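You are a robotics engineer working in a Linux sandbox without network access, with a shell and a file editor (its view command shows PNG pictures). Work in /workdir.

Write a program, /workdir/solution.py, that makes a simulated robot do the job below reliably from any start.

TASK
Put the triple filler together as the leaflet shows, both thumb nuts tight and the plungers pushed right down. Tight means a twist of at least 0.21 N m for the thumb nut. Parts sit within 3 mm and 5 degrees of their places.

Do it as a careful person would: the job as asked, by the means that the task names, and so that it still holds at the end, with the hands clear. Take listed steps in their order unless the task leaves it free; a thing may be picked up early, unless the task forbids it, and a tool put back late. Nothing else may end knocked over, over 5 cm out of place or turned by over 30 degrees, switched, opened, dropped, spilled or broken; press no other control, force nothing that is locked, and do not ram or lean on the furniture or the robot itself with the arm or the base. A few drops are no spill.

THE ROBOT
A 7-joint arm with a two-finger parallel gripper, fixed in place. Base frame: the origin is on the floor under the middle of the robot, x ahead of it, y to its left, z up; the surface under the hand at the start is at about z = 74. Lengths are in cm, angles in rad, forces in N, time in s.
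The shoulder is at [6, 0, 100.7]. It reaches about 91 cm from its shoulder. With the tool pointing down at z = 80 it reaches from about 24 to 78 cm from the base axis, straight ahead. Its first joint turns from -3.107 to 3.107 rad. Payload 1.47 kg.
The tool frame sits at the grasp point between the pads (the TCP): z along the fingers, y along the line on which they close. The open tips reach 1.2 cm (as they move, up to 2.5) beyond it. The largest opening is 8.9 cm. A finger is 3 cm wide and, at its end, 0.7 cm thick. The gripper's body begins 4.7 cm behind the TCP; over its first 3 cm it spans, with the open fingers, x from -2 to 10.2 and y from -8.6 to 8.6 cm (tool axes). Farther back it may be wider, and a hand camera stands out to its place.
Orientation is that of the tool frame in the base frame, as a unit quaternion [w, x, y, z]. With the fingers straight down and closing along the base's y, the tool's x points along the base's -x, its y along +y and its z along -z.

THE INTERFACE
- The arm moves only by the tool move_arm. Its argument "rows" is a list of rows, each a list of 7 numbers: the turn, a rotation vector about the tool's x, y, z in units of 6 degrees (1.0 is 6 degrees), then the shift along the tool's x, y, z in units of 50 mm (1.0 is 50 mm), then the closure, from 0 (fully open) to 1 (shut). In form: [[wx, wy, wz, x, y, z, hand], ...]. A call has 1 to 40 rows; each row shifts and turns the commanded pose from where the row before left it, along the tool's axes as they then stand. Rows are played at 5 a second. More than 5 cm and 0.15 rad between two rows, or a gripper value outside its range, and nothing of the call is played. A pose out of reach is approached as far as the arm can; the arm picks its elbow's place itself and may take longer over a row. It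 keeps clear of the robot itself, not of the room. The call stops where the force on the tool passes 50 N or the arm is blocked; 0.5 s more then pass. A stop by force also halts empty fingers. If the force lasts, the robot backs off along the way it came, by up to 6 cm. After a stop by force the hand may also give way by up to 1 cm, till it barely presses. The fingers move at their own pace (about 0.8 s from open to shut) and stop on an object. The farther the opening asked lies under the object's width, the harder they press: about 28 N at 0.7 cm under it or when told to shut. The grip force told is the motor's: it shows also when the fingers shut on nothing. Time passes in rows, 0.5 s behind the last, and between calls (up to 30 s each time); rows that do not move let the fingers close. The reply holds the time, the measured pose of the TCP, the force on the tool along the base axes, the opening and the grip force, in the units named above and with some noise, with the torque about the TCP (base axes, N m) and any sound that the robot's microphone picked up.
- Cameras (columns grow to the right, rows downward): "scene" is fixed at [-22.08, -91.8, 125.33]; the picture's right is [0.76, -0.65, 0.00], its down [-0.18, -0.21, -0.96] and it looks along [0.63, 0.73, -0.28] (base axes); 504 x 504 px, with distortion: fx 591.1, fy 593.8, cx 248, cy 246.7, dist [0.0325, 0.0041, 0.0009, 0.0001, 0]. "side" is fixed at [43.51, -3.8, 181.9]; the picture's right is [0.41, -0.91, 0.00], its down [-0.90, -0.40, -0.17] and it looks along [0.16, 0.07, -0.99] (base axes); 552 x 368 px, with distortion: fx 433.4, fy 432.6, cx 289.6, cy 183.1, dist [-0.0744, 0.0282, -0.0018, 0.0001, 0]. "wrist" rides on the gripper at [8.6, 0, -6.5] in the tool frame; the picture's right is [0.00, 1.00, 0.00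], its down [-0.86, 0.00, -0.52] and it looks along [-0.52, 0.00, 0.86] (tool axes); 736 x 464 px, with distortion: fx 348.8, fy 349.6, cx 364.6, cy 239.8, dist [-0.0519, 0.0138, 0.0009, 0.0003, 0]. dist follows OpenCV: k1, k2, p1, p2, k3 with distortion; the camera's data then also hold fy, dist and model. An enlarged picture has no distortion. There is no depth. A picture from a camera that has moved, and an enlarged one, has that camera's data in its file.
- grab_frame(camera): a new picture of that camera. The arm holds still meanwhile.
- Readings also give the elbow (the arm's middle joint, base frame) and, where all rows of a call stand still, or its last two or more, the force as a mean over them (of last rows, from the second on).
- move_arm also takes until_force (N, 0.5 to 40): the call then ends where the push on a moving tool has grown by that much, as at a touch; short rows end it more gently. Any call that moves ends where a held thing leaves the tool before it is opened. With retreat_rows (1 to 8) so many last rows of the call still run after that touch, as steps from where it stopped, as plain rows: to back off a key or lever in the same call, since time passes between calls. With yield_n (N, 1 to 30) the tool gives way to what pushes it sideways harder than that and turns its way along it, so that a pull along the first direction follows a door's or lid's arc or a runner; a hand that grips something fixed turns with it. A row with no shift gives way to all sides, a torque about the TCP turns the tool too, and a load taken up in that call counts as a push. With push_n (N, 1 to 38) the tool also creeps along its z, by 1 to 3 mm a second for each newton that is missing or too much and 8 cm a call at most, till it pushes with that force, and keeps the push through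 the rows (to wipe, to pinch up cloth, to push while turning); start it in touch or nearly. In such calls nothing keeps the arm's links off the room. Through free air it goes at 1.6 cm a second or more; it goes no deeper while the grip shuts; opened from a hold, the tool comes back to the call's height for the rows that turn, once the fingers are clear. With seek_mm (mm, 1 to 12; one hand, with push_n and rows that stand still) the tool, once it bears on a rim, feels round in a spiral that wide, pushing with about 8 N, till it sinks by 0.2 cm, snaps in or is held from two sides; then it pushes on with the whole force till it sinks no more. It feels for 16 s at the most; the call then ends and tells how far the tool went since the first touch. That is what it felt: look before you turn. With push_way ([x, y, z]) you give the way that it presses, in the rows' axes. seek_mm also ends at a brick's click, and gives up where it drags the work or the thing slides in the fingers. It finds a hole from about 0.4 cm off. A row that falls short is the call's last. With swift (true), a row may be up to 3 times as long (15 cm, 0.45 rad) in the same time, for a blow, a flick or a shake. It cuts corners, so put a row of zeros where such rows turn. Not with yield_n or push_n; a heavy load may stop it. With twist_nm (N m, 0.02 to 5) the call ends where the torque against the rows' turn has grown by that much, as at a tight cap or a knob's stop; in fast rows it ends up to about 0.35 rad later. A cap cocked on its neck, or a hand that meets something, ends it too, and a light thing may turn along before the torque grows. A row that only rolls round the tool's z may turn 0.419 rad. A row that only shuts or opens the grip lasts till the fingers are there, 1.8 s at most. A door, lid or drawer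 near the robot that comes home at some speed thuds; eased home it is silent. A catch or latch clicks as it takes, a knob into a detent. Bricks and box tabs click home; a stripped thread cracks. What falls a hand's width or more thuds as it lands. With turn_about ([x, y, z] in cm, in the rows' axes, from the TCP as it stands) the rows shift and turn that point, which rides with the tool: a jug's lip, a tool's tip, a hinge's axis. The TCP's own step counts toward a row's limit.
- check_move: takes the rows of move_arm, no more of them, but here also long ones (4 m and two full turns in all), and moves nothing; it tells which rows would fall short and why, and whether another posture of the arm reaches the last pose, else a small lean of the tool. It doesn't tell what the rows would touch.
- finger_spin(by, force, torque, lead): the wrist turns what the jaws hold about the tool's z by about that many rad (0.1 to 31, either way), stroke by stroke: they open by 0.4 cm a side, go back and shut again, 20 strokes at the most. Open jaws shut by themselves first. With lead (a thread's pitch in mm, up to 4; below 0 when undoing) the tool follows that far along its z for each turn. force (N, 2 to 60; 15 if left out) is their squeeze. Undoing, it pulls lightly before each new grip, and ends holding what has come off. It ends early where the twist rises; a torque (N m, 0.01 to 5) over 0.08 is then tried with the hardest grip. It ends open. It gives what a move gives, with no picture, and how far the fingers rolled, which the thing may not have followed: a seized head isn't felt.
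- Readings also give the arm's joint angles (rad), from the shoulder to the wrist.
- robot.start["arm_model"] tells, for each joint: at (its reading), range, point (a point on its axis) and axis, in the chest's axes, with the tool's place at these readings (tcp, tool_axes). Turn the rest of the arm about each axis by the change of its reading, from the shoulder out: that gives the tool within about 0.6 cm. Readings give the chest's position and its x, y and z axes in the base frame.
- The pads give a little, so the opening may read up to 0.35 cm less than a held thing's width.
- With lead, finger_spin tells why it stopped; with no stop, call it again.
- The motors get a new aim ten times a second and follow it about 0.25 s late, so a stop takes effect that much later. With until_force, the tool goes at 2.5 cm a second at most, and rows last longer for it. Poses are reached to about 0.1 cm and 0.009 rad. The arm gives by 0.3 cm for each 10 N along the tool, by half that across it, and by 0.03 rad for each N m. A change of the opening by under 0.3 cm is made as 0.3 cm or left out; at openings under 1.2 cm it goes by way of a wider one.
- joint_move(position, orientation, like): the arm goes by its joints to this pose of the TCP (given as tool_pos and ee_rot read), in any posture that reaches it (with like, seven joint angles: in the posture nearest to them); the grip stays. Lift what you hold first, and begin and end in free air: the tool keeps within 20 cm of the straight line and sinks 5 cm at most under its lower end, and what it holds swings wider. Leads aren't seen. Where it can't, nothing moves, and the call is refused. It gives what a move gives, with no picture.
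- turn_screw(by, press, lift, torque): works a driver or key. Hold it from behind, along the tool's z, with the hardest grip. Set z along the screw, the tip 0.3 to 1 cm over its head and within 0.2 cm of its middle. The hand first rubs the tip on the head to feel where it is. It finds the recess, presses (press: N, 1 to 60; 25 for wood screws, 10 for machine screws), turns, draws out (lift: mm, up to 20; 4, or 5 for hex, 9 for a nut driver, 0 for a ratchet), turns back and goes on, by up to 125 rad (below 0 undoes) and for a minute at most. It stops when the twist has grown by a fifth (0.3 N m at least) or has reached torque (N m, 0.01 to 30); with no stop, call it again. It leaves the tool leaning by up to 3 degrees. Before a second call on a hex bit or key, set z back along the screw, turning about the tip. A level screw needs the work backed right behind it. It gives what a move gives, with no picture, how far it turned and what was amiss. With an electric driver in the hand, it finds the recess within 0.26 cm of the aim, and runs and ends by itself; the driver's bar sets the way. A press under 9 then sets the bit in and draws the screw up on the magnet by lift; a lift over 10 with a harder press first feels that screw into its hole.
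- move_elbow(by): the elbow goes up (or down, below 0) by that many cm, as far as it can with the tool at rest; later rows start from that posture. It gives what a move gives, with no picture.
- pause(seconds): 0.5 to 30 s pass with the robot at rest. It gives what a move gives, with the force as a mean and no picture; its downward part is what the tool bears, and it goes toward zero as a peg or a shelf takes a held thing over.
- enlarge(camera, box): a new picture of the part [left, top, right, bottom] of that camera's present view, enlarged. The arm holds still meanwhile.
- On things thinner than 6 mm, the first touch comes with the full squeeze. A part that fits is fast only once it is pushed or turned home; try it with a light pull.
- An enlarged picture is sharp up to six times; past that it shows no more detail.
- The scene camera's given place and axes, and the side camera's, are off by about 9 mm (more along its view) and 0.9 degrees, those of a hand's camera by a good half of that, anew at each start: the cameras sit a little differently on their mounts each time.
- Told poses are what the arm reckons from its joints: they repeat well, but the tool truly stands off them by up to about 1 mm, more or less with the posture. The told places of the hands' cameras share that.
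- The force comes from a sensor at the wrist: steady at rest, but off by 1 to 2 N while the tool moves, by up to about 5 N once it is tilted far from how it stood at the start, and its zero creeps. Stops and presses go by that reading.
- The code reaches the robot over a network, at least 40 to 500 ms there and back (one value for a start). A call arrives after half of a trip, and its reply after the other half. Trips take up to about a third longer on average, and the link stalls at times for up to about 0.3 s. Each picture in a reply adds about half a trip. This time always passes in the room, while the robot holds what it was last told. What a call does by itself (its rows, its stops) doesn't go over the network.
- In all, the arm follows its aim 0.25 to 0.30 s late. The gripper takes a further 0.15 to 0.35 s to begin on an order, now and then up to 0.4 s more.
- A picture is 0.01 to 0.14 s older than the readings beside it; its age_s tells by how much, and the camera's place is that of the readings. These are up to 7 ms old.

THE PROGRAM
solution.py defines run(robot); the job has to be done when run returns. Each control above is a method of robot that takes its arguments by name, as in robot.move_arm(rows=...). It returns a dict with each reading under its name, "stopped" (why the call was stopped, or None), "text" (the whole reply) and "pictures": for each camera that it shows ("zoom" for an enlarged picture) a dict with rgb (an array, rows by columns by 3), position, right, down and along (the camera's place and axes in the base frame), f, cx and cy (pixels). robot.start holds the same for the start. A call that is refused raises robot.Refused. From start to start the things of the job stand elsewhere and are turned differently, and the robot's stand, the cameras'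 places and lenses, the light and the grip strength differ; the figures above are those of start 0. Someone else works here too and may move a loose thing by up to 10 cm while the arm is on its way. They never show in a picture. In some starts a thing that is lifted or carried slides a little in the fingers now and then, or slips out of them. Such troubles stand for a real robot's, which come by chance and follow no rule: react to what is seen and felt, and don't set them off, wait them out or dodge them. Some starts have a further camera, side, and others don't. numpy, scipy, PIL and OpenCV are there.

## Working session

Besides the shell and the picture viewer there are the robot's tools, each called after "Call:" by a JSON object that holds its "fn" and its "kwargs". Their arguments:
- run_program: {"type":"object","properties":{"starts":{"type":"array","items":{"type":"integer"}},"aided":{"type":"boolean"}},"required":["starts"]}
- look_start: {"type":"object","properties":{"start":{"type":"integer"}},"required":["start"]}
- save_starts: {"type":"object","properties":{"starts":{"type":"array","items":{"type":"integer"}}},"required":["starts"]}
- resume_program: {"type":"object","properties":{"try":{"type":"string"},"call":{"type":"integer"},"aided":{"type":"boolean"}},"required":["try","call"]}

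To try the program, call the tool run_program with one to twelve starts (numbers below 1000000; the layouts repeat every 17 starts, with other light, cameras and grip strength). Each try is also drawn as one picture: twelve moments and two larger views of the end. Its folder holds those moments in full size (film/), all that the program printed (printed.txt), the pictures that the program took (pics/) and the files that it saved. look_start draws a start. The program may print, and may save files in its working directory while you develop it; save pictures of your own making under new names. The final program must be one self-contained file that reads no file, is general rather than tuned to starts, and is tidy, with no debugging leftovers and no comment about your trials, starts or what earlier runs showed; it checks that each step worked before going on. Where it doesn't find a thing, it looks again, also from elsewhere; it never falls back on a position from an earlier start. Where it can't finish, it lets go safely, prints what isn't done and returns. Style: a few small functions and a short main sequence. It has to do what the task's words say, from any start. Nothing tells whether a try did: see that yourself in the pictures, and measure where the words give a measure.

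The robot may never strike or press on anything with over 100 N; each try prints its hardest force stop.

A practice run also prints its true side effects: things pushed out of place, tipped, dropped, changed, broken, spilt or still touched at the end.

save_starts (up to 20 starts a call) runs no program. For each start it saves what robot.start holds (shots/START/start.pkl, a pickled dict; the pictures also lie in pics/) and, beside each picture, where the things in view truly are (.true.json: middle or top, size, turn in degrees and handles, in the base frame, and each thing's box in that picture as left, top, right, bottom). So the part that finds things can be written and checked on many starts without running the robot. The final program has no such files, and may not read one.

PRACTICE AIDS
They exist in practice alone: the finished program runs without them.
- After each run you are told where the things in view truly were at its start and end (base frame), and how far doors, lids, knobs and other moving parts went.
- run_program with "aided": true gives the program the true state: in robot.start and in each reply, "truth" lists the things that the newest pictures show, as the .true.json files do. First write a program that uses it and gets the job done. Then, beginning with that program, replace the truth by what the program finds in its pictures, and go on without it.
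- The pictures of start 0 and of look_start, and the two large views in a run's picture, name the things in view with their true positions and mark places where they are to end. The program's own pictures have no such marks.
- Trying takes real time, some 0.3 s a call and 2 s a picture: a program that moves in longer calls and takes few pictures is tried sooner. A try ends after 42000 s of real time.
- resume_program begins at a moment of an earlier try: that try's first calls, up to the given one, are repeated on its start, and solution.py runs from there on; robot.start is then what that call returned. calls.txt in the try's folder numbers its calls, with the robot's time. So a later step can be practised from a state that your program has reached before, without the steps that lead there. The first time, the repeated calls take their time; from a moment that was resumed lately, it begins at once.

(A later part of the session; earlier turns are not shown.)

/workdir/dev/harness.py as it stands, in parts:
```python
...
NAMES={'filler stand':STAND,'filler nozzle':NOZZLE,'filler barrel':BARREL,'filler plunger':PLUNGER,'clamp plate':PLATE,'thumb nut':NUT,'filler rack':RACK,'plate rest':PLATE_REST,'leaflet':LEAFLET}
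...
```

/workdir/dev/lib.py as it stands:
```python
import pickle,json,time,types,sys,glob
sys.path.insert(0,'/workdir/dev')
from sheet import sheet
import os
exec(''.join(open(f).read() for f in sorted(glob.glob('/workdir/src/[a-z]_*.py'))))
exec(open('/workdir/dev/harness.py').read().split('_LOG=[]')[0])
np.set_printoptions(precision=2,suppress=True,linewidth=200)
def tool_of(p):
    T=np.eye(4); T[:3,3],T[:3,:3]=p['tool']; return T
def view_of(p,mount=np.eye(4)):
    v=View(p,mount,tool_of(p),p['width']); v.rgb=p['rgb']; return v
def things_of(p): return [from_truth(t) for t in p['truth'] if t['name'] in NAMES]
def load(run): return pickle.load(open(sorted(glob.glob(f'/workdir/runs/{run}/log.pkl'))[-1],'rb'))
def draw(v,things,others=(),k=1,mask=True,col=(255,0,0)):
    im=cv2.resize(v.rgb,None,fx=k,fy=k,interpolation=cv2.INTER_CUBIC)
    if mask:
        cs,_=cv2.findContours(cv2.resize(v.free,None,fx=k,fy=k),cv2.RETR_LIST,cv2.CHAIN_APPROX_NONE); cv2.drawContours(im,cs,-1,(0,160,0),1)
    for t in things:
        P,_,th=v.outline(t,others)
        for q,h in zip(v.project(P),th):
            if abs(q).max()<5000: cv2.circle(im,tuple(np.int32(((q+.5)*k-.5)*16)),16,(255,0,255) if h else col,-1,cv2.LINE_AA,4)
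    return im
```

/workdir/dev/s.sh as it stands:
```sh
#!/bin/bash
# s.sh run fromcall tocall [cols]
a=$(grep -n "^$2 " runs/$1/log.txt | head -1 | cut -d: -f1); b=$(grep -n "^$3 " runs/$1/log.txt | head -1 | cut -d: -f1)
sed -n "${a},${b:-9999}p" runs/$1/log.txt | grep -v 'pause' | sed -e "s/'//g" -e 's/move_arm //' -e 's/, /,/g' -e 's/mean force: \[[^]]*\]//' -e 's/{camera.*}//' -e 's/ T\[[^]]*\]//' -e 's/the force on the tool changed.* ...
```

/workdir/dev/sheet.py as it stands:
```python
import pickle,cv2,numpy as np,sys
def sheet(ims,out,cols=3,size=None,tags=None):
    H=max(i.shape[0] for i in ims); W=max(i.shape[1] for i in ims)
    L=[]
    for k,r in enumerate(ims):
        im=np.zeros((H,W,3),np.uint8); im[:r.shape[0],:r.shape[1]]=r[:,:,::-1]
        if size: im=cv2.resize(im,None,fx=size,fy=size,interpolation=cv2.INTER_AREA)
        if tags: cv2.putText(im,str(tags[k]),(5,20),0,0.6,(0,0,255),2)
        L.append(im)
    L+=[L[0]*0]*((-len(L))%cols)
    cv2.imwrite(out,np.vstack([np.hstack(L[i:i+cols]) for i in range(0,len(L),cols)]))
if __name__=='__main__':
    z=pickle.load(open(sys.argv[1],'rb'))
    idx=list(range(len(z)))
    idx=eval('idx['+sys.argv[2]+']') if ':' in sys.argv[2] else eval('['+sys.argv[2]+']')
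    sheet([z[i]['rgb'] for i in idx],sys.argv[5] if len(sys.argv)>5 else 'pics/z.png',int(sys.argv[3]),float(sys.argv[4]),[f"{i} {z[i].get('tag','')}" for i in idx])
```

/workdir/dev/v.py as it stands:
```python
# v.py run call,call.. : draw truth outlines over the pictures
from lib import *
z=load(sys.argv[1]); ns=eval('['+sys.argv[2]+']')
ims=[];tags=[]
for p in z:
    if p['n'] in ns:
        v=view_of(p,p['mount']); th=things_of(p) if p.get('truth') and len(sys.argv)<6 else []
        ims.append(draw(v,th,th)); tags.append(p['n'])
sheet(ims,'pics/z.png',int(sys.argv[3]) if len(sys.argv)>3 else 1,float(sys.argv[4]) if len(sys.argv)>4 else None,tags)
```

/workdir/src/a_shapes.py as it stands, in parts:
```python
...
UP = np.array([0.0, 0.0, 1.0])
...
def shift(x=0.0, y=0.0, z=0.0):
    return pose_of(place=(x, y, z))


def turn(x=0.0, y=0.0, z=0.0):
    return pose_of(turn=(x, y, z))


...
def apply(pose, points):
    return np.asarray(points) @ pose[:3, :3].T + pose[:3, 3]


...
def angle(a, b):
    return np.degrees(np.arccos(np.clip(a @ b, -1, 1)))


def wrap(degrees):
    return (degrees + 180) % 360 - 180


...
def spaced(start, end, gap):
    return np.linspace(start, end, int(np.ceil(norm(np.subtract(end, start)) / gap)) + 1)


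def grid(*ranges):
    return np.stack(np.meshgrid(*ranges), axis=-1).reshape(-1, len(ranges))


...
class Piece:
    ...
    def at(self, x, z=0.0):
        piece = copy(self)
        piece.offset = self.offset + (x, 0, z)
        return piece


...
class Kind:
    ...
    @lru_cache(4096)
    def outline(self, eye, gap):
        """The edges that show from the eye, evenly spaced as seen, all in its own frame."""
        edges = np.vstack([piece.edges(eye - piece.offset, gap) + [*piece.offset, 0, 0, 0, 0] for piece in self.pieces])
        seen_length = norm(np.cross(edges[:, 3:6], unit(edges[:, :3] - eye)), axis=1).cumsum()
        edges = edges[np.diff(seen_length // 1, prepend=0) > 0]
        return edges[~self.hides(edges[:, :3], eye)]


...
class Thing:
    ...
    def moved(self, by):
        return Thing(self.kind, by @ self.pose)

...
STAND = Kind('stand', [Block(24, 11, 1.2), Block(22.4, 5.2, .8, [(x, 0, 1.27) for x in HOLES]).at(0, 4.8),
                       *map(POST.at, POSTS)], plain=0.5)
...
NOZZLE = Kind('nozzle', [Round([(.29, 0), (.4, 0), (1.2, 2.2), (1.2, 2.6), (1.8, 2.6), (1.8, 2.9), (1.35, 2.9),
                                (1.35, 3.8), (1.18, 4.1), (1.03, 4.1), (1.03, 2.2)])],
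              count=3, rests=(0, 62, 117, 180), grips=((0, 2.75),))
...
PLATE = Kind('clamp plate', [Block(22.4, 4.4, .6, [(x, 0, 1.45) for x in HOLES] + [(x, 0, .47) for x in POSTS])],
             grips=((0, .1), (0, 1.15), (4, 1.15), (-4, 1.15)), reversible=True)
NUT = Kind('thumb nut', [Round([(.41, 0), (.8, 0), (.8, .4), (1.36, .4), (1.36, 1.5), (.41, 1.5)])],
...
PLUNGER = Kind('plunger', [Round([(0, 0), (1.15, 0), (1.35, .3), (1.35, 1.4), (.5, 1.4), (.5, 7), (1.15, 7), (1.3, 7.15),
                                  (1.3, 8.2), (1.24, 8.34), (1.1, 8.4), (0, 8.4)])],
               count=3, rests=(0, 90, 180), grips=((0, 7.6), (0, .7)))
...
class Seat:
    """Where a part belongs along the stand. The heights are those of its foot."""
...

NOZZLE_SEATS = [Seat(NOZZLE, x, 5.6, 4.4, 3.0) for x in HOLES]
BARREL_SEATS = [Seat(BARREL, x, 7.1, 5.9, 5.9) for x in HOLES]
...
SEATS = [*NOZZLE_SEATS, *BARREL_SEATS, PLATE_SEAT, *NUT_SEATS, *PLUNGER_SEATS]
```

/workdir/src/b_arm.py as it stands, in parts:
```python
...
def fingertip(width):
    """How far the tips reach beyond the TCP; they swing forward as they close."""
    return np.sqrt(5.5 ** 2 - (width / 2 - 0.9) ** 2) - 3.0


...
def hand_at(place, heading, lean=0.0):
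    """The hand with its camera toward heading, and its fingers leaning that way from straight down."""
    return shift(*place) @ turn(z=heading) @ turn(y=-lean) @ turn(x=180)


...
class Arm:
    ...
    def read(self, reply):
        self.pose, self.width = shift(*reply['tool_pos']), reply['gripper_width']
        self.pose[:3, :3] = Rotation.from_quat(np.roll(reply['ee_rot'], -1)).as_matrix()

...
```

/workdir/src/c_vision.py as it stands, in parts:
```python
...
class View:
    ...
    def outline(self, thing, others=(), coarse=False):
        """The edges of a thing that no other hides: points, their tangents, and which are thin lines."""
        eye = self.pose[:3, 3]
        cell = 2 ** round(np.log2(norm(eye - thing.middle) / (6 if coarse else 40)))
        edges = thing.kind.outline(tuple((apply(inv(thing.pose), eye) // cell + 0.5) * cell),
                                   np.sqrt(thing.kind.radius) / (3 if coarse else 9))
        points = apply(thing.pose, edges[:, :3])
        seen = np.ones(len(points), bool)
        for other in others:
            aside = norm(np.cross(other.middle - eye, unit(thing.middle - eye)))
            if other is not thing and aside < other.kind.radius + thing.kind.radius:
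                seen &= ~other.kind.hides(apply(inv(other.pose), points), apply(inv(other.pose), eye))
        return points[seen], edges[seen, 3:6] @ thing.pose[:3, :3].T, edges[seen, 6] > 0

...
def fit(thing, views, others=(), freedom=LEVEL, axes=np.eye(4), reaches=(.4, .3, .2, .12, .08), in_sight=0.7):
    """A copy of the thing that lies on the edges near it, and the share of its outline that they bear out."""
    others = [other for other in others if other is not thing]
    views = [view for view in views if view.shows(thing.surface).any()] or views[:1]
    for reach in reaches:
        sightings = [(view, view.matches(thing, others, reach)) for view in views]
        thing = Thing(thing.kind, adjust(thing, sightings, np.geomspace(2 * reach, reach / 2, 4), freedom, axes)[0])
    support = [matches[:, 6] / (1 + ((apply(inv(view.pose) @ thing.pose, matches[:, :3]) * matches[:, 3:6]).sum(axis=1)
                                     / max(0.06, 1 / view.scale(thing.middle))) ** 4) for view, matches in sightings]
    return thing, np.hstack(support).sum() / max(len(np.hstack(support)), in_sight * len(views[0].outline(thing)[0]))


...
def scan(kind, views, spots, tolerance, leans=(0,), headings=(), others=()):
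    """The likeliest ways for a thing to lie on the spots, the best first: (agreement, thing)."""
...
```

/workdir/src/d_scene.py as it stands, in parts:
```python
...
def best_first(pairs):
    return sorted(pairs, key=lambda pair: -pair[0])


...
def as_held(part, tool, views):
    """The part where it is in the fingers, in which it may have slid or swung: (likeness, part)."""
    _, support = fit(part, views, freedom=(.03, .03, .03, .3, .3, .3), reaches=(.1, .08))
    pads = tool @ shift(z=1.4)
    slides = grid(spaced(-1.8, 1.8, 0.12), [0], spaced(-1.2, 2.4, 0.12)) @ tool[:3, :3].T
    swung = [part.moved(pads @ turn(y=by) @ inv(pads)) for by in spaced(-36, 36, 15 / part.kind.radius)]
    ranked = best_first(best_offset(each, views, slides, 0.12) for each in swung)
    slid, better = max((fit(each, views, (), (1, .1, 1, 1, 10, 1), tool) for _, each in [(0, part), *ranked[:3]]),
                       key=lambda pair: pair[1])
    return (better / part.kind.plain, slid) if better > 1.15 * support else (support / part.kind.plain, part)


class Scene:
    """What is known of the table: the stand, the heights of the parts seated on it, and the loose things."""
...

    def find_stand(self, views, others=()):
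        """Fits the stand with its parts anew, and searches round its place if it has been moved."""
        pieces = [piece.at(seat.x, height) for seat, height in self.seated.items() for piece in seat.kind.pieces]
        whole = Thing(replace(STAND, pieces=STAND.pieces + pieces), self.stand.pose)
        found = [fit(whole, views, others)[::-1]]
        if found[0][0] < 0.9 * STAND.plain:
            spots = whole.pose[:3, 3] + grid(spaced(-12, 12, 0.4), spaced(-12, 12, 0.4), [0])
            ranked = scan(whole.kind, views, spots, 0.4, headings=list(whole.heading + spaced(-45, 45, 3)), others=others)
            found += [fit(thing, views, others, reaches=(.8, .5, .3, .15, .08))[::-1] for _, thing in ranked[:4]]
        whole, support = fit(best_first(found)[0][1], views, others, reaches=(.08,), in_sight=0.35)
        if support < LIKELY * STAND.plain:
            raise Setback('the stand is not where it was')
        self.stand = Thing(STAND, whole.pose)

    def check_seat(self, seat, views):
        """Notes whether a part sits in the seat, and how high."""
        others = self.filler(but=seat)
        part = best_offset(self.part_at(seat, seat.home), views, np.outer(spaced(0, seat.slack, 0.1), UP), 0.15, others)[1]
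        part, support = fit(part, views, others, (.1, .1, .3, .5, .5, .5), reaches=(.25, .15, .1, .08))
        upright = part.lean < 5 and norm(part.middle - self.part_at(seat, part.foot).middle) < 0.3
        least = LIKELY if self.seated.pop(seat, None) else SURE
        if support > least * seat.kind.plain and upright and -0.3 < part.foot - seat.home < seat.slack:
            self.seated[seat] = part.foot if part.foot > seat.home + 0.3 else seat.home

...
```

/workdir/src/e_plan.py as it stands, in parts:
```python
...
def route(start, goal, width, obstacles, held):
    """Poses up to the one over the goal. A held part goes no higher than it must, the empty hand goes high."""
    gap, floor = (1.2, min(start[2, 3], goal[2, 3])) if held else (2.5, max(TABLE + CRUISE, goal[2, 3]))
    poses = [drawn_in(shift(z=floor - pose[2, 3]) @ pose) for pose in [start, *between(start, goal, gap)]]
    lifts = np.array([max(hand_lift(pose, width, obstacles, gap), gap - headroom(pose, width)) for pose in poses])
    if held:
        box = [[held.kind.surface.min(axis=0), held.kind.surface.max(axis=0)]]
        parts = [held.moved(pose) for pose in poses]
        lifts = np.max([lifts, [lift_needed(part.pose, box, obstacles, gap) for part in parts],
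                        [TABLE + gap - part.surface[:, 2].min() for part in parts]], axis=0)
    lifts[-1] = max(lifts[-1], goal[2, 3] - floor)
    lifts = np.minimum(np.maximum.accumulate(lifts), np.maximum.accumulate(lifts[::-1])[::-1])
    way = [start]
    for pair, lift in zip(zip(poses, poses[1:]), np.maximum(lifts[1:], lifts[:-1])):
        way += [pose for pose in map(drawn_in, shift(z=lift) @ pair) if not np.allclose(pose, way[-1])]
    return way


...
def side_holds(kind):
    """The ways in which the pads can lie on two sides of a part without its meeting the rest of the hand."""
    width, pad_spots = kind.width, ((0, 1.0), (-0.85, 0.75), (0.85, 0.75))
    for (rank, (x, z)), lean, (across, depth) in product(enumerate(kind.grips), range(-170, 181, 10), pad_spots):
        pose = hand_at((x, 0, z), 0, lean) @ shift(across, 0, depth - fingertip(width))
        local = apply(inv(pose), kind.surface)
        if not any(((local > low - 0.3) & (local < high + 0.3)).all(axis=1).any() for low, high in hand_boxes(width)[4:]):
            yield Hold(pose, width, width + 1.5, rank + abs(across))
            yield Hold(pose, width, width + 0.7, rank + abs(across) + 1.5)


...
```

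```bash
cd /workdir && grep -n '^#\|pic' runs/013_start7/log.txt | grep -B1 'check_seat.*None\|find_stand' | grep -v '^--' | sed -e 's/, /,/g' -e "s/{'camera.*}//" | awk -F: '$1>395 && $1<690' | cut -c1-130; n=$(grep -n '>>> pick  lunger' runs/013_start7/log.txt | head -1 | cut -d: -f1); tail -n +$n runs/013_start7/log.txt | grep -B1 'as_held\|find_stand\|!!!' | grep -v '^--' | sed -e 's/, /,/g' -e "s/{'camera.*}//"  | cut -c1-200 | head -30
```

```text
430:339 enlarge  pic128
431:# find_stand   ->  stand[51.27,-5.25,81.05] l0.0 h12.5 fits 0.82 0.82 0.82 0.82 0.82
432:# check_seat  seat( plate 0)  ->  None foot 11.93 off 0.18 lean 0.5 fits 0.37
467:367 enlarge  pic141
468:# find_stand   ->  stand[51.22,-5.26,81.05] l0.0 h12.3 fits 0.99 0.99
469:# check_seat  seat( plate 0)  ->  None foot 11.92 off 0.05 lean 0.0 fits 0.15
470:# check_seat  seat(barrel 5)  ->  5.9 foot 5.94 off 0.04 lean 0.2 fits 1.29
471:# check_seat  seat(barrel 0)  ->  None foot 5.88 off 0.05 lean 0.0 fits 0.27
472:# check_seat  seat(barrel -5)  ->  None foot 5.90 off 0.00 lean 0.0 fits 0.00
473:# check_seat  seat(nozzle 0)  ->  3.0 foot 2.92 off 0.05 lean 0.1 fits 0.69
474:# check_seat  seat(nozzle -5)  ->  None foot 3.00 off 0.00 lean 0.0 fits 0.00
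493:385 enlarge  pic153
494:# find_stand   ->  stand[51.23,-5.32,81.05] l0.0 h12.4 fits 0.75 0.74 0.74 0.51 0.75
496:# check_seat  seat(barrel 0)  ->  5.9 foot 5.99 off 0.10 lean 0.3 fits 1.18
497:# check_seat  seat(nozzle -5)  ->  None foot 3.10 off 0.06 lean 0.2 fits 0.69
516:403 enlarge  pic165
517:# find_stand   ->  stand[51.22,-5.3,81.05] l0.0 h12.5 fits 0.89 0.89 0.89 0.79 0.89
519:# check_seat  seat(barrel 0)  ->  5.9 foot 5.92 off 0.09 lean 0.0 fits 1.19
520:# check_seat  seat(nozzle -5)  ->  None foot 3.01 off 0.06 lean 0.2 fits 0.66
539:421 enlarge  pic177
540:# find_stand   ->  stand[51.23,-5.28,81.05] l0.0 h12.4 fits 0.92 0.92
563:436 enlarge  pic181
564:# find_stand    ->  stand[51.28,-5.28,81.05] l0.0 h12.1 fits 0.94 0.94
590:457 enlarge  pic186
591:# find_stand    ->  stand[51.25,-5.26,81.05] l0.0 h12.4 fits 0.95 0.95
600:465 enlarge  pic188
601:# find_stand    ->  stand[51.22,-5.29,81.05] l0.0 h12.3 fits 0.97 0.97
630:489 enlarge  pic193
631:# find_stand    ->  stand[46.16,-6.38,81.05] l0.0 h11.8 fits 0.65 0.68 0.63 0.66 0.81
637:494 enlarge  pic195
638:# find_stand    ->  stand[46.18,-6.36,81.05] l0.0 h11.7 fits 0.29 0.28 0.30 0.29 0.62
644:500 enlarge  pic196
645:# check_seat  seat(mb nut -9.85)  ->  None foot 12.50 off 0.02 lean 0.0 fits 0.16
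665:519 enlarge  pic208
666:# find_stand   ->  stand[51.19,-5.31,81.05] l0.0 h12.1 fits 0.94 0.94 0.94 0.78 0.94
667:# check_seat  seat(lunger 5)  ->  None foot 10.75 off 0.04 lean 0.3 fits 0.42
668:# check_seat  seat(lunger 0)  ->  None foot 10.76 off 0.08 lean 0.1 fits 0.48
669:# check_seat  seat(lunger -5)  ->  None foot 10.81 off 0.09 lean 0.2 fits 0.48
670:# check_seat  seat(mb nut 9.85)  ->  None foot 12.52 off 0.06 lean 0.1 fits 0.24
671:# check_seat  seat(mb nut -9.85)  ->  None foot 12.51 off 0.07 lean 0.1 fits 0.20
695 enlarge  pic264
# as_held lunger[46.27,-6.29,91.94] l0.1 h-53.1 [46.4,-6.3,96.9,0.2,0.1,6.2]  -> 1.21 lunger[46.27,-6.29,91.94] l0.1 h-53.1 fits 1.21 1.26 1.26 1.25 1.25
697 enlarge  pic265
# find_stand    ->  stand[51.14,-5.26,81.05] l0.0 h12.1 fits 1.03 1.04
716 enlarge  pic269
# as_held lunger[51.2,-5.25,91.89] l0.1 h-19.4 [51.3,-5.3,96.8,-0.2,0.0,3.9]  -> 1.23 lunger[51.26,-5.29,92.07] l1.0 h-24.5 fits 1.06 1.23 1.23 1.23 1.23
718 enlarge  pic270
# find_stand    ->  stand[51.13,-5.26,81.05] l0.0 h12.1 fits 1.02 1.03
725 enlarge  pic271
# as_held lunger[51.08,-5.21,91.94] l0.3 h-14.0 [51.0,-5.2,96.6,-0.6,-0.7,3.8]  -> 1.21 lunger[51.08,-5.21,91.94] l0.3 h-14.0 fits 1.21 1.22 1.22 1.22 0.87
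727 enlarge  pic272
# find_stand    ->  stand[51.13,-5.26,81.05] l0.0 h12.1 fits 1.01 1.00
733 enlarge  pic273
# as_held lunger[51.03,-5.29,91.91] l0.1 h69.1 [51.0,-5.2,96.6,-0.7,-0.9,3.9]  -> 1.23 lunger[50.97,-5.28,91.91] l1.5 h7.8 fits 0.98 1.23 1.23 1.23 1.23
735 enlarge  pic274
# find_stand    ->  stand[51.14,-5.25,81.05] l0.0 h12.1 fits 1.01 1.01
738 move_arm {'rows': 4} t2086.9 p[50.99,-5.19,96.75] F[-1.2,-0.3,-1.1] T[0.04,-0.18,0.03] w2.52 g27.2 
# !!! insert the plunger would not go in 
763 enlarge  pic286
# find_stand   ->  stand[51.18,-5.25,81.05] l0.0 h12.3 fits 0.86 0.86 0.86 0.55 0.86
776 enlarge  pic289
# as_held lunger[51.14,-5.23,91.86] l0.2 h154.0 [51.1,-5.2,96.7,0.1,-0.1,4.0]  -> 1.22 lunger[51.07,-5.22,91.88] l1.7 h-16.1 fits 1.01 1.22 1.18 1.18 1.19
778 enlarge  pic290
# find_stand    ->  stand[51.13,-5.23,81.05] l0.0 h12.2 fits 1.01 1.01
801 enlarge  pic294
# as_held lunger[56.07,-4.18,91.87] l0.1 h-139.5 [56.2,-4.2,96.8,-0.0,-0.2,1.8]  -> 1.13 lunger[56.07,-4.18,91.87] l0.1 h-139.5 fits 1.13 1.21 1.21 1.22 1.21
803 enlarge  pic295
# find_stand    ->  stand[51.18,-5.27,81.05] l0.0 h12.4 fits 0.95 1.12
814 enlarge  pic297
# find_stand    ->  stand[51.11,-5.24,81.05] l0.0 h12.1 fits 0.95 1.12 1.10 1.20
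```

```bash
cd /workdir && export OMP_NUM_THREADS=1 OPENBLAS_NUM_THREADS=1 && dev/s.sh 013_start7 706 740 | grep -v '^#'; python3 dev/v.py 013_start7 489,494,716,725 2 0.8 x
```

```text
706 {3,uf6.0} t2019.8 p[52.06,20.17,86.58] F[-0.9,-0.1,-0.4] w4.11 g0.1 
708 enlarge  pic267
709 {1} t2023.6 p[52.06,20.26,86.49] F[-1.1,0.1,-0.3] w4.11 g0.0 
710 {9,uf6.0} t2026.5 p[52.05,20.24,82.92] F[-1.0,0.1,-0.4] w4.11 g0.0 
711 {1} t2028.4 p[52.05,20.24,82.96] F[-1.1,-0.1,-0.2] w2.52 g26.7 
713 enlarge  pic268
714 {39,uf6.0} t2049.3 p[51.27,-5.28,96.77] F[-1.2,0.1,-1.0] w2.52 g27.0 
716 enlarge  pic269
718 enlarge  pic270
719 {1,uf6.0} t2055.8 p[51.09,-5.17,96.5] F[-1.4,0.1,-1.0] w2.52 g26.7 
720 {17,uf5} t2058.1 p[51.2,-5.21,95.36] F[-1.6,0.0,-0.2] w2.52 g26.6 stopped in row 6: touch
721 {3} t2059.8 p[51.13,-5.23,96.61] F[-1.1,-0.1,-0.9] w2.52 g26.8 
722 {1,uf6.0} t2061.2 p[51.0,-5.14,96.5] F[-1.2,0.0,-0.9] w2.52 g26.2 
723 {1} t2062.6 p[51.02,-5.15,96.66] F[-1.1,0.2,-1.0] w2.52 g26.8 
725 enlarge  pic271
727 enlarge  pic272
728 {1,uf6.0} t2069.4 p[51.12,-5.21,96.6] F[-1.5,0.0,-1.0] w2.52 g26.9 
729 {17,uf5} t2072.1 p[51.13,-5.2,94.4] F[-0.5,0.3,-0.4] w2.52 g27.4 stopped in row 8: touch
730 {4} t2074.1 p[51.07,-5.19,96.65] F[-1.4,-0.1,-1.2] w2.52 g27.7 
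731 {1,uf6.0} t2075.7 p[50.95,-5.22,96.6] F[-1.4,0.0,-1.0] w2.52 g26.9 
733 enlarge  pic273
735 enlarge  pic274
736 {1,uf6.0} t2082.4 p[51.01,-5.12,96.59] F[-1.0,0.1,-0.9] w2.52 g26.8 
737 {17,uf5} t2084.9 p[51.01,-5.16,94.36] F[-0.5,0.1,-1.1] w2.52 g27.0 stopped in row 7: touch
738 {4} t2086.9 p[50.99,-5.19,96.75] F[-1.2,-0.3,-1.1] w2.52 g27.2 
739 {32,uf6.0} t2102.1 p[52.77,-23.94,84.0] F[-1.0,0.0,-0.8] w2.52 g27.1 
740 {1} t2103.5 p[52.77,-23.88,84.1] F[-1.0,-0.1,-1.0] w2.52 g27.0 
```

View /workdir/pics/z.png

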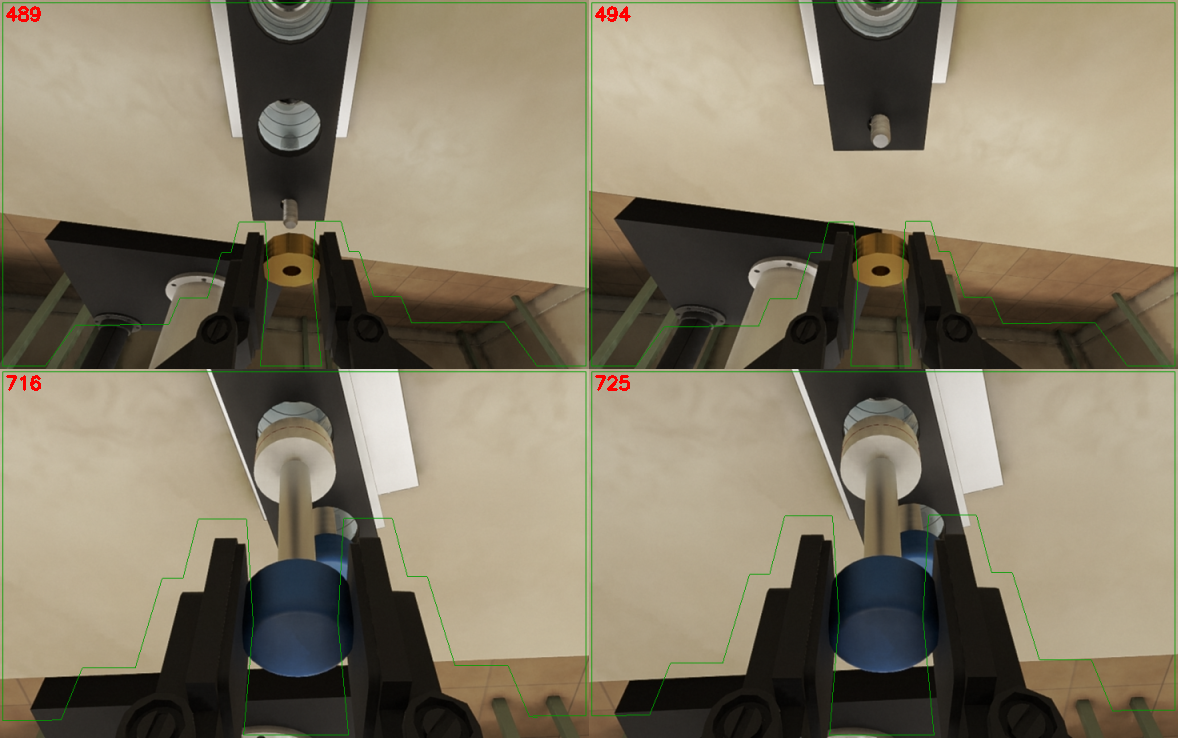

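```bash
cd /workdir && export OMP_NUM_THREADS=1 OPENBLAS_NUM_THREADS=1 && python3 - <<'E'
p='src/a_shapes.py'; s=open(p).read()
s=s.replace('''    def outline(self, eye, gap):
        """The edges that show from the eye, evenly spaced as seen, all in its own frame."""
''','''    def outline(self, eye=(20, 20, 40), coarse=False):
        """The edges that show from the eye, evenly spaced as seen, all in its own frame."""
        gap = np.sqrt(self.radius) / (3 if coarse else 9)
''')
s=s.replace("grips=((0, .1), (0, 1.15), (4, 1.15), (-4, 1.15))","grips=((0, .1), (0, .9), (4, .9), (-4, .9))")
s=s.replace("Seat(NOZZLE, x, 5.6, 4.4, 3.0)","Seat(NOZZLE, x, 5.6, 4.6, 3.0)")
open(p,'w').write(s)
p='src/c_vision.py'; s=open(p).read()
s=s.replace('''tuple((apply(inv(thing.pose), eye) // cell + 0.5) * cell),
                                   np.sqrt(thing.kind.radius) / (3 if coarse else 9))''','''tuple((apply(inv(thing.pose), eye) // cell + 0.5) * cell), coarse)''')
s=s.replace("in_sight * len(views[0].outline(thing)[0]))","in_sight * len(thing.kind.outline()))")
open(p,'w').write(s)
p='src/e_plan.py'; s=open(p).read()
s=s.replace("(1.2, min(start[2, 3], goal[2, 3])) if held","(1.2, start[2, 3]) if held")
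s=s.replace('''    width, pad_spots = kind.width, ((0, 1.0), (-0.85, 0.75), (0.85, 0.75))
    for (rank, (x, z)), lean, (across, depth) in product(enumerate(kind.grips), range(-170, 181, 10), pad_spots):
        pose = hand_at((x, 0, z), 0, lean) @ shift(across, 0, depth - fingertip(width))
''','''    width, pad_spots = kind.width, ((0, 1.0), (0, 0.75), (-0.85, 0.75), (0.85, 0.75))
    for (rank, (x, z)), lean, (across, depth) in product(enumerate(kind.grips), range(-170, 181, 10), pad_spots):
        pose = hand_at((x, 0, z), 0, lean) @ shift(across, 0, depth - fingertip(width))
        cost = rank + abs(across) + 2 * (1 - depth)
''')
s=s.replace("width + 1.5, rank + abs(across))","width + 1.5, cost)").replace("width + 0.7, rank + abs(across) + 1.5)","width + 0.7, cost + 1.5)")
open(p,'w').write(s)
E
cat > dev/t20.py <<'E'
from lib import *
for k in NAMES.values():
    print(k.name,len(k.outline()),[len(k.outline(tuple(e))) for e in [(3,0,40),(8.6,0,k.height+7),(20,0,25),(0,30,15),(30,0,3),(20,0,-25),(3,0,-40)]])
E
python3 dev/t20.py
cat >> dev/lib.py <<'E'
SHORT={k.name[-6:].strip():k for k in NAMES.values()}
TH=r'([a-z ]{6})\[([-\d., e]+)\] l([-\d.]+) h([-\d.]+)'
def parse_things(line):
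    out=[]
    for n,m,l,h in re.findall(TH,line):
        k=SHORT[n.strip()]; out.append(Thing(k,shift(*eval(m))@turn(z=float(h))@turn(y=float(l))@shift(z=-k.height/2)))
    return out
def events(run):
    """(line, last picture, seated dict)"""
    z=load(run); pic=None; seated={}; lastidx=-1
    for line in open(f'/workdir/runs/{run}/log.txt'):
        m=re.search(r' pic(\d+)',line)
        if m: pic=int(m[1])
        if line[0]=='#':
            yield line,z,pic,dict(seated)
            m=re.match(r'# (check_seat|screw)\s+seat\((.{6}) (\S+)\).*?->\s+(\S+)',line)
            if m:
                seat=[s for s in SEATS if s.kind is SHORT[m[2].strip()] and s.x==float(m[3])][0]
                if m[1]=='screw': seated[seat]=seat.home
                elif m[4]=='None': seated.pop(seat,None)
                else: seated[seat]=float(m[4])
E
cat > dev/t21.py <<'E'
# as_held with wrong priors
from lib import *
rng=np.random.default_rng(0)
for run in sys.argv[1:]:
    for line,z,i,_ in events(run):
        if line.startswith('# as_held'):
            a,b=parse_things(line); p=z[i]; v=[view_of(p,p['mount'])]; T=tool_of(p)
            if angle(T[:3,2],-UP)>32 and a.kind is PLUNGER: continue
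            q,t=as_held(a,T,v); t0=fit(t,v,(),(1,.1,1,1,10,1),T)[0]
            o='%s %d %s q%.2f d%.2f a%.1f |'%(run[4:],p['n'],a.kind.name[-6:],q,norm((t.pose-a.pose)[:3,3]),angle(t.pose[:3,2],a.pose[:3,2]))
            for k in range(4):
                pads=T@shift(z=1.4); g=t0.moved(pads@shift(rng.uniform(-.6,.6),0,-rng.uniform(0,1))@turn(y=rng.uniform(-1,1)*(20 if k>1 else 5))@inv(pads))
                q,t=as_held(g,T,v); d=norm((t.pose-t0.pose)[:2,3]); an=angle(t.pose[:3,2],t0.pose[:3,2])
                o+=' ok' if d<.1 and an<2.5 else ' [q%.2f d%.2f a%.1f]'%(q,d,an)
            if not o.endswith('ok ok ok ok') or 'd0.00' not in o: print(o)
E
(python3 dev/t21.py 012_start0 013_start2 013_start4 > /tmp/a.txt & python3 dev/t21.py 013_start5 013_start6 013_start7 > /tmp/b.txt; wait; cat /tmp/a.txt /tmp/b.txt)
```

```text
stand 601 [513, 471, 473, 579, 220, 213, 163]
nozzle 180 [253, 161, 181, 171, 160, 154, 182]
barrel 339 [353, 331, 334, 303, 285, 343, 353]
plunger 96 [64, 92, 98, 115, 117, 82, 55]
clamp plate 437 [584, 340, 414, 370, 167, 420, 584]
thumb nut 108 [117, 100, 105, 110, 107, 140, 155]
rack 526 [582, 398, 448, 387, 118, 473, 587]
plate rest 258 [281, 208, 272, 221, 113, 296, 306]
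leaflet 299 [252, 262, 287, 101, 312, 280, 260]
start0 50 nozzle q1.30 d0.28 a0.7 | ok ok ok ok
start0 295 lunger q1.20 d0.21 a1.9 | ok ok ok ok
start0 327 lunger q1.19 d0.25 a1.4 | ok ok ok ok
start0 362 lunger q1.20 d0.22 a1.8 | ok ok ok ok
start2 98 nozzle q1.03 d0.00 a0.0 | ok [q0.95 d0.49 a11.0] [q0.97 d0.46 a10.5] ok
start2 163 barrel q1.22 d0.00 a0.0 | ok ok ok [q0.98 d0.19 a22.4]
start2 256 mb nut q1.22 d0.26 a1.2 | ok ok ok ok
start2 419 lunger q1.15 d0.12 a1.3 | ok ok ok ok
start2 506 lunger q1.16 d0.19 a1.5 | ok ok ok ok
start4 50 nozzle q1.29 d0.00 a0.0 | ok [q1.17 d0.17 a2.1] ok ok
start4 298 lunger q1.26 d0.17 a1.6 | ok ok ok ok
start4 320 lunger q1.24 d0.24 a1.6 | ok ok ok ok
start4 329 lunger q1.22 d0.00 a0.0 | ok ok [q0.50 d5.92 a50.3] ok
start4 350 lunger q1.19 d0.18 a1.4 | ok ok ok ok
start5 353 lunger q1.18 d0.27 a1.7 | ok ok ok ok
start6 74 nozzle q1.34 d0.00 a0.0 | [q1.20 d0.27 a4.8] [q1.20 d0.23 a2.7] ok ok
start6 391 lunger q1.19 d0.14 a1.2 | ok ok ok ok
start6 413 lunger q1.14 d0.36 a2.8 | ok ok ok ok
start7 178 nozzle q1.10 d0.00 a0.0 | [q0.81 d3.13 a15.7] ok ok ok
start7 618 mb nut q1.26 d0.35 a0.1 | ok ok ok ok
start7 626 mb nut q1.20 d0.35 a0.9 | ok ok ok ok
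start7 716 lunger q1.23 d0.19 a0.9 | ok ok ok ok
start7 733 lunger q1.28 d0.18 a1.5 | ok ok ok ok
start7 776 lunger q1.19 d0.21 a1.9 | ok ok ok ok
```

```bash
cd /workdir && export OMP_NUM_THREADS=1 OPENBLAS_NUM_THREADS=1 && python3 - <<'E'
p='src/d_scene.py'; s=open(p).read()
s=s.replace("[(0, part), *ranked[:3]]","[(0, part), *ranked[:8]]")
a=s.index("    def find_stand"); b=s.index("    def check_seat")
s=s[:a]+'''    def find_stand(self, views, others=(), within=12):
        """Fits the stand with its parts anew, searching round its place if need be; tells whether it was found."""
        pieces = [piece.at(seat.x, height) for seat, height in self.seated.items() for piece in seat.kind.pieces]
        whole = Thing(replace(STAND, pieces=STAND.pieces + pieces), self.stand.pose)
        found = [fit(whole, views, others, in_sight=0.3)[::-1]]
        if found[0][0] < STAND.plain:
            spots = whole.pose[:3, 3] + grid(spaced(-within, within, 0.4), spaced(-within, within, 0.4), [0])
            headings = list(whole.heading + spaced(-4 * within, 4 * within, 3))
            ranked = scan(whole.kind, views, spots, 0.4, headings=headings, others=others)
            found += [fit(thing, views, others, reaches=(.8, .5, .3, .15, .08), in_sight=0.3)[::-1] for _, thing in ranked[:4]]
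        support, whole = best_first(found)[0]
        self.q = support / STAND.plain
        if support > 0.65 * STAND.plain:
            self.stand = Thing(STAND, whole.pose)
        return support > 0.65 * STAND.plain

'''+s[b:]
open(p,'w').write(s)
E
cat > dev/t22.py <<'E'
# find_stand at hover: true likeness, and the likeness when the belief is off by 2..10 cm
from lib import *
rng=np.random.default_rng(0)
for run in sys.argv[1:]:
    held=None;o=[]
    for line,z,i,seated in events(run):
        if line.startswith('# as_held'): held=(i,parse_things(line)[0])
        if line.startswith('# find_stand    ->') or line.startswith('# !!! find_stand'):
            p=z[i]; v=[view_of(p,p['mount'])]
            true=[t for q in z[:i+1] for t in things_of(q) if t.kind is STAND][-1]
            others=[held[1]] if held and held[0]==i-1 else []
            st=parse_things(line)[0]
            if abs(wrap(true.heading-st.heading))>90: true.pose=true.pose@turn(z=180)
            sc=Scene(true); sc.seated=seated; sc.find_stand(v,others,1); q=sc.q; e=norm(sc.stand.middle-true.middle)
            f=[]
            for d in [(5,0),(-5,0),(2.5,0),(0,2.9),rng.uniform(-7,7,2)]:
                sc=Scene(Thing(STAND,true.pose@shift(*d))); sc.seated=seated; sc.find_stand(v,others,1)
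                f.append(sc.q if norm(sc.stand.middle-true.middle)>.3 else 0)
            o.append('%d:%.2f%s/%.2f'%(p['n'],q,'(%.2f)'%e if e>.15 else '',max(f)))
    print(run,' '.join(o),flush=True)
E
(timeout 570 python3 dev/t22.py 012_start1 013_start2 013_start4 > /tmp/a.txt & timeout 570 python3 dev/t22.py 013_start7 013_start5 013_start6  > /tmp/b.txt; wait; cat /tmp/a.txt /tmp/b.txt)
```

```text
012_start1 53:1.09/0.53 94:1.37/1.12 121:1.24/0.99
013_start2 53:1.30/0.91 100:1.09/0.69 123:0.86/0.68 144:1.12/0.84 165:0.83/0.72 186:0.90/0.47 208:0.89/0.84 229:0.91(0.16)/0.71 250:0.99/0.67 258:0.98/0.68 269:0.87/0.69 281:0.98/0.65 295:0.82(0.16)/0.67 305:0.93/0.61 325:0.90(0.16)/0.70 330:0.96/0.74 400:0.94(0.18)/0.82 421:1.03/0.75 426:0.94/0.61 508:1.01/0.77 513:0.98/0.63 521:0.93/0.59 529:0.97/0.61
013_start4 52:1.27/1.15 73:1.21/0.94 96:1.19/0.51 117:1.08/1.04 138:0.79/0.83 143:0.75/0.47 148:0.79/0.81 169:0.59/0.43 191:1.03/0.92 212:1.21/0.92 233:1.27/0.73 244:1.24/0.88 256:1.17/0.70 270:1.20/0.83 280:1.17/0.65 300:1.19/1.12 322:1.19/0.92 331:1.19/0.92 352:1.17/0.64 363:1.32/1.13 371:1.18/1.07 379:1.20/0.78
013_start7 107:1.41/0.91 129:1.10/0.79 180:0.98/0.57 201:1.05/1.03 222:0.81/0.73 244:0.69/0.44 436:0.95/0.89 457:0.95/0.81 465:0.96/0.79 489:1.01/0.80 494:0.67/0.61 535:0.99/0.91 620:0.97/0.56 628:0.95/0.52 639:1.01/0.91 651:1.02/0.53 665:1.00/0.89 677:1.11/0.54 697:1.02/1.00 718:1.00/0.79 727:1.01/0.81 735:1.02/0.80 778:1.00/0.82 803:1.12/0.68 814:1.21/1.12 822:1.09/1.06 830:1.12/0.72
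013_start5 52:1.33/1.00 75:1.47/1.03 97:1.33/0.58 119:1.18/0.89 141:1.00/0.64 163:0.97/0.90 184:0.97/0.88 206:1.17/0.82 214:1.19/0.85 236:1.08/0.81 244:1.04/0.80 257:1.08/0.75 269:1.03/0.81 283:1.09/0.74 295:1.00/0.79 305:1.09/0.72 326:1.07/0.80 334:1.08/0.80 355:1.16/0.82 377:1.10/0.96 388:1.04/0.65 396:1.05/0.75 404:0.92/0.70
013_start6 54:1.37/0.91 76:1.05/0.86 126:1.23/0.75 147:1.25/0.82 170:1.01/0.60 193:0.92/0.59 215:0.94/0.75 261:0.95/0.66 269:0.94/0.64 290:0.99/0.73 301:0.94/0.64 314:0.89/0.60 328:0.98/0.67 340:0.95(0.15)/0.59 352:0.94/0.65 362:0.96/0.66 372:0.93/0.65 393:1.10/0.77 415:0.98/0.70 424:0.96/0.71 448:1.11/0.66 459:0.84/0.57 467:0.84/0.55 475:0.86/0.56
```

```bash
cd /workdir && dev/s.sh 013_start5 201 221 330; dev/s.sh 013_start6 261 276 330 | grep -v enlarge; grep -h seek runs/01[23]*/log.txt | cut -c1-420
```

```text
201 {40,uf6.0} t500.9 p[55.54,-16.72,92.21] F[-0.1,0.0,-0.2] w2.75 g27.7 
202 {3,uf6.0} t502.7 p[53.55,-16.76,92.26] F[0.0,0.2,-0.3] w2.75 g28.4 
204 enlarge  pic55
# as_held mb nut[54.66,-17.15,90.03] l0.2 h-79.6 [53.6,-16.8,92.2,-2.8,-9.5,2.9]  -> 1.39 mb nut[54.66,-17.15,90.03] l0.2 h-79.6 fits 1.39 1.38 1.38 0.81 1.38
206 enlarge  pic56
# find_stand    ->  stand[52.37,-7.49,81.05] l0.0 h103.9 fits 1.17 1.17
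207 {1,uf6.0} t506.7 p[53.64,-16.67,92.21] F[0.1,0.2,-0.4] w2.75 g27.7 
208 {6,uf5} t508.5 p[53.66,-16.74,90.96] F[-0.8,-0.4,-0.1] w2.72 g27.6 stopped in row 6: touch
209 {3} t509.9 p[53.64,-16.71,92.34] F[-0.1,0.2,-0.5] w2.72 g27.7 
210 {1,uf6.0} t510.9 p[53.57,-16.65,92.29] F[-0.3,0.2,-0.2] w2.72 g27.9 
212 enlarge  pic57
# as_held mb nut[54.68,-17.04,90.06] l0.2 h-109.7 [53.6,-16.7,92.3,-2.7,-9.6,3.3]  -> 1.34 mb nut[54.68,-17.04,90.06] l0.2 h-109.7 fits 1.34 1.34 1.34 0.87 1.34
214 enlarge  pic58
# find_stand    ->  stand[52.37,-7.51,81.05] l0.0 h103.9 fits 1.19 1.18
215 {1,uf6.0} t515.0 p[53.57,-16.66,92.28] F[-0.4,0.1,-0.2] w2.72 g27.9 
216 {6,uf5} t517.2 p[53.62,-16.81,90.16] F[0.0,-0.7,0.6] w2.72 g27.8 stopped in row 6: touch
217 {1} t518.5 p[53.68,-16.72,90.16] F[-0.1,0.1,0.3] w4.19 g0.2 
218 {7} t520.6 p[53.65,-16.69,94.2] F[-0.1,0.2,0.1] w4.19 g0.0 
220 enlarge  pic59
# check_seat  seat(mb nut -9.85)  ->  13.278029151241697 foot 13.28 off 0.10 lean 0.1 fits 1.37
# >>> pick  mb nut[79.42,-10.19,74.75] l0.0 h0.0 hold(c0.8 l10) [78.3,-10.2,76.9,-0.2,-10.0,6.8]
221 {1} t525.4 p[53.65,-16.69,94.18] F[-0.1,0.1,0.2] w4.19 g0.0 
# find_stand    ->  stand[63.7,-0.19,81.05] l0.0 h92.2 fits 0.94 0.95
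262 {1,uf6.0} t593.6 p[64.06,-10.0,92.1] F[0.2,0.0,-0.1] w2.75 g23.9 
263 {6,uf5} t595.4 p[64.07,-10.04,90.63] F[-1.8,0.6,-0.9] w2.73 g23.5 stopped in row 6: touch
264 {3} t596.8 p[64.11,-10.03,92.41] F[0.2,-0.2,-0.2] w2.73 g23.6 
265 {1,uf6.0} t597.8 p[64.03,-10.02,92.14] F[0.0,-0.3,-0.1] w2.73 g23.1 
# as_held mb nut[64.06,-10.03,90.07] l0.4 h-168.9 [64.0,-10.0,92.2,0.2,-0.4,-3.2]  -> 1.41 mb nut[64.06,-10.03,90.07] l0.4 h-168.9 fits 1.41 1.43 1.42 1.42 1.42
# find_stand    ->  stand[63.69,-0.18,81.05] l0.0 h92.1 fits 0.94 0.94
270 {1,uf6.0} t601.5 p[64.03,-10.01,92.16] F[0.1,-0.2,0.0] w2.73 g23.8 
271 {6,uf5} t603.5 p[64.1,-9.99,90.15] F[0.8,-0.4,0.4] w2.6 g23.5 stopped in row 6: touch
272 {1} t605.2 p[64.1,-9.99,90.14] F[0.1,-0.2,0.6] w4.12 g0.0 
273 {7} t607.2 p[64.06,-9.98,94.17] F[0.3,-0.3,0.5] w4.12 g0.0 
# check_seat  seat(mb nut -9.85)  ->  13.413056912223212 foot 13.41 off 0.09 lean 0.2 fits 1.41
# >>> pick  mb nut[80.78,3.85,74.75] l0.0 h0.0 hold(c0.8 l20) [81.0,3.8,77.3,-0.9,-20.0,-5.5]
276 {1} t613.3 p[64.06,-9.99,94.13] F[0.1,0.0,0.2] w4.12 g0.1 
343 move_arm {'rows': 8, 'push_n': 8, 'seek_mm': 3} t1208.8 p[51.54, 6.02, 90.25] F[4.7, 0.6, 5.5] T[-0.03, -0.23, 0.01] w2.55 g27.8 mean force: [-0.23, -0.35, 5.85] | the tool went since the first touch: [-0.16, -0.04, -0.04]
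247 move_arm {'rows': 8, 'push_n': 8, 'seek_mm': 3} t585.3 p[48.83, 1.95, 90.03] F[0.4, 0.2, 0.9] T[-0.02, 0.02, 0.0] w2.81 g28.2 mean force: [-1.0, -0.15, 6.31] | the tool went since the first touch: [-0.01, -0.2, -0.9] | stopped in row 8: it sank and bears again, or is held from two sides; the commanded pose is now the measured one
427 move_arm {'rows': 8, 'push_n': 8, 'seek_mm': 3} t1401.7 p[63.72, -0.1, 90.09] F[-0.2, 0.3, 0.5] T[-0.1, 0.01, 0.01] w2.6 g23.7 mean force: [-0.53, 0.57, 3.5] | the tool went since the first touch: [0.02, 0.05, -4.45] | stopped in row 8: it sank and bears again, or is held from two sides; the commanded pose is now the measured one
468 move_arm {'rows': 8, 'push_n': 8, 'seek_mm': 3} t1128.9 p[51.13, -5.26, 88.17] F[4.8, -0.8, 6.4] T[0.02, -0.14, 1.32] w4.49 g27.0 mean force: [-1.02, -0.95, 5.95] | the tool went since the first touch: [-0.06, -0.08, -0.13]
```

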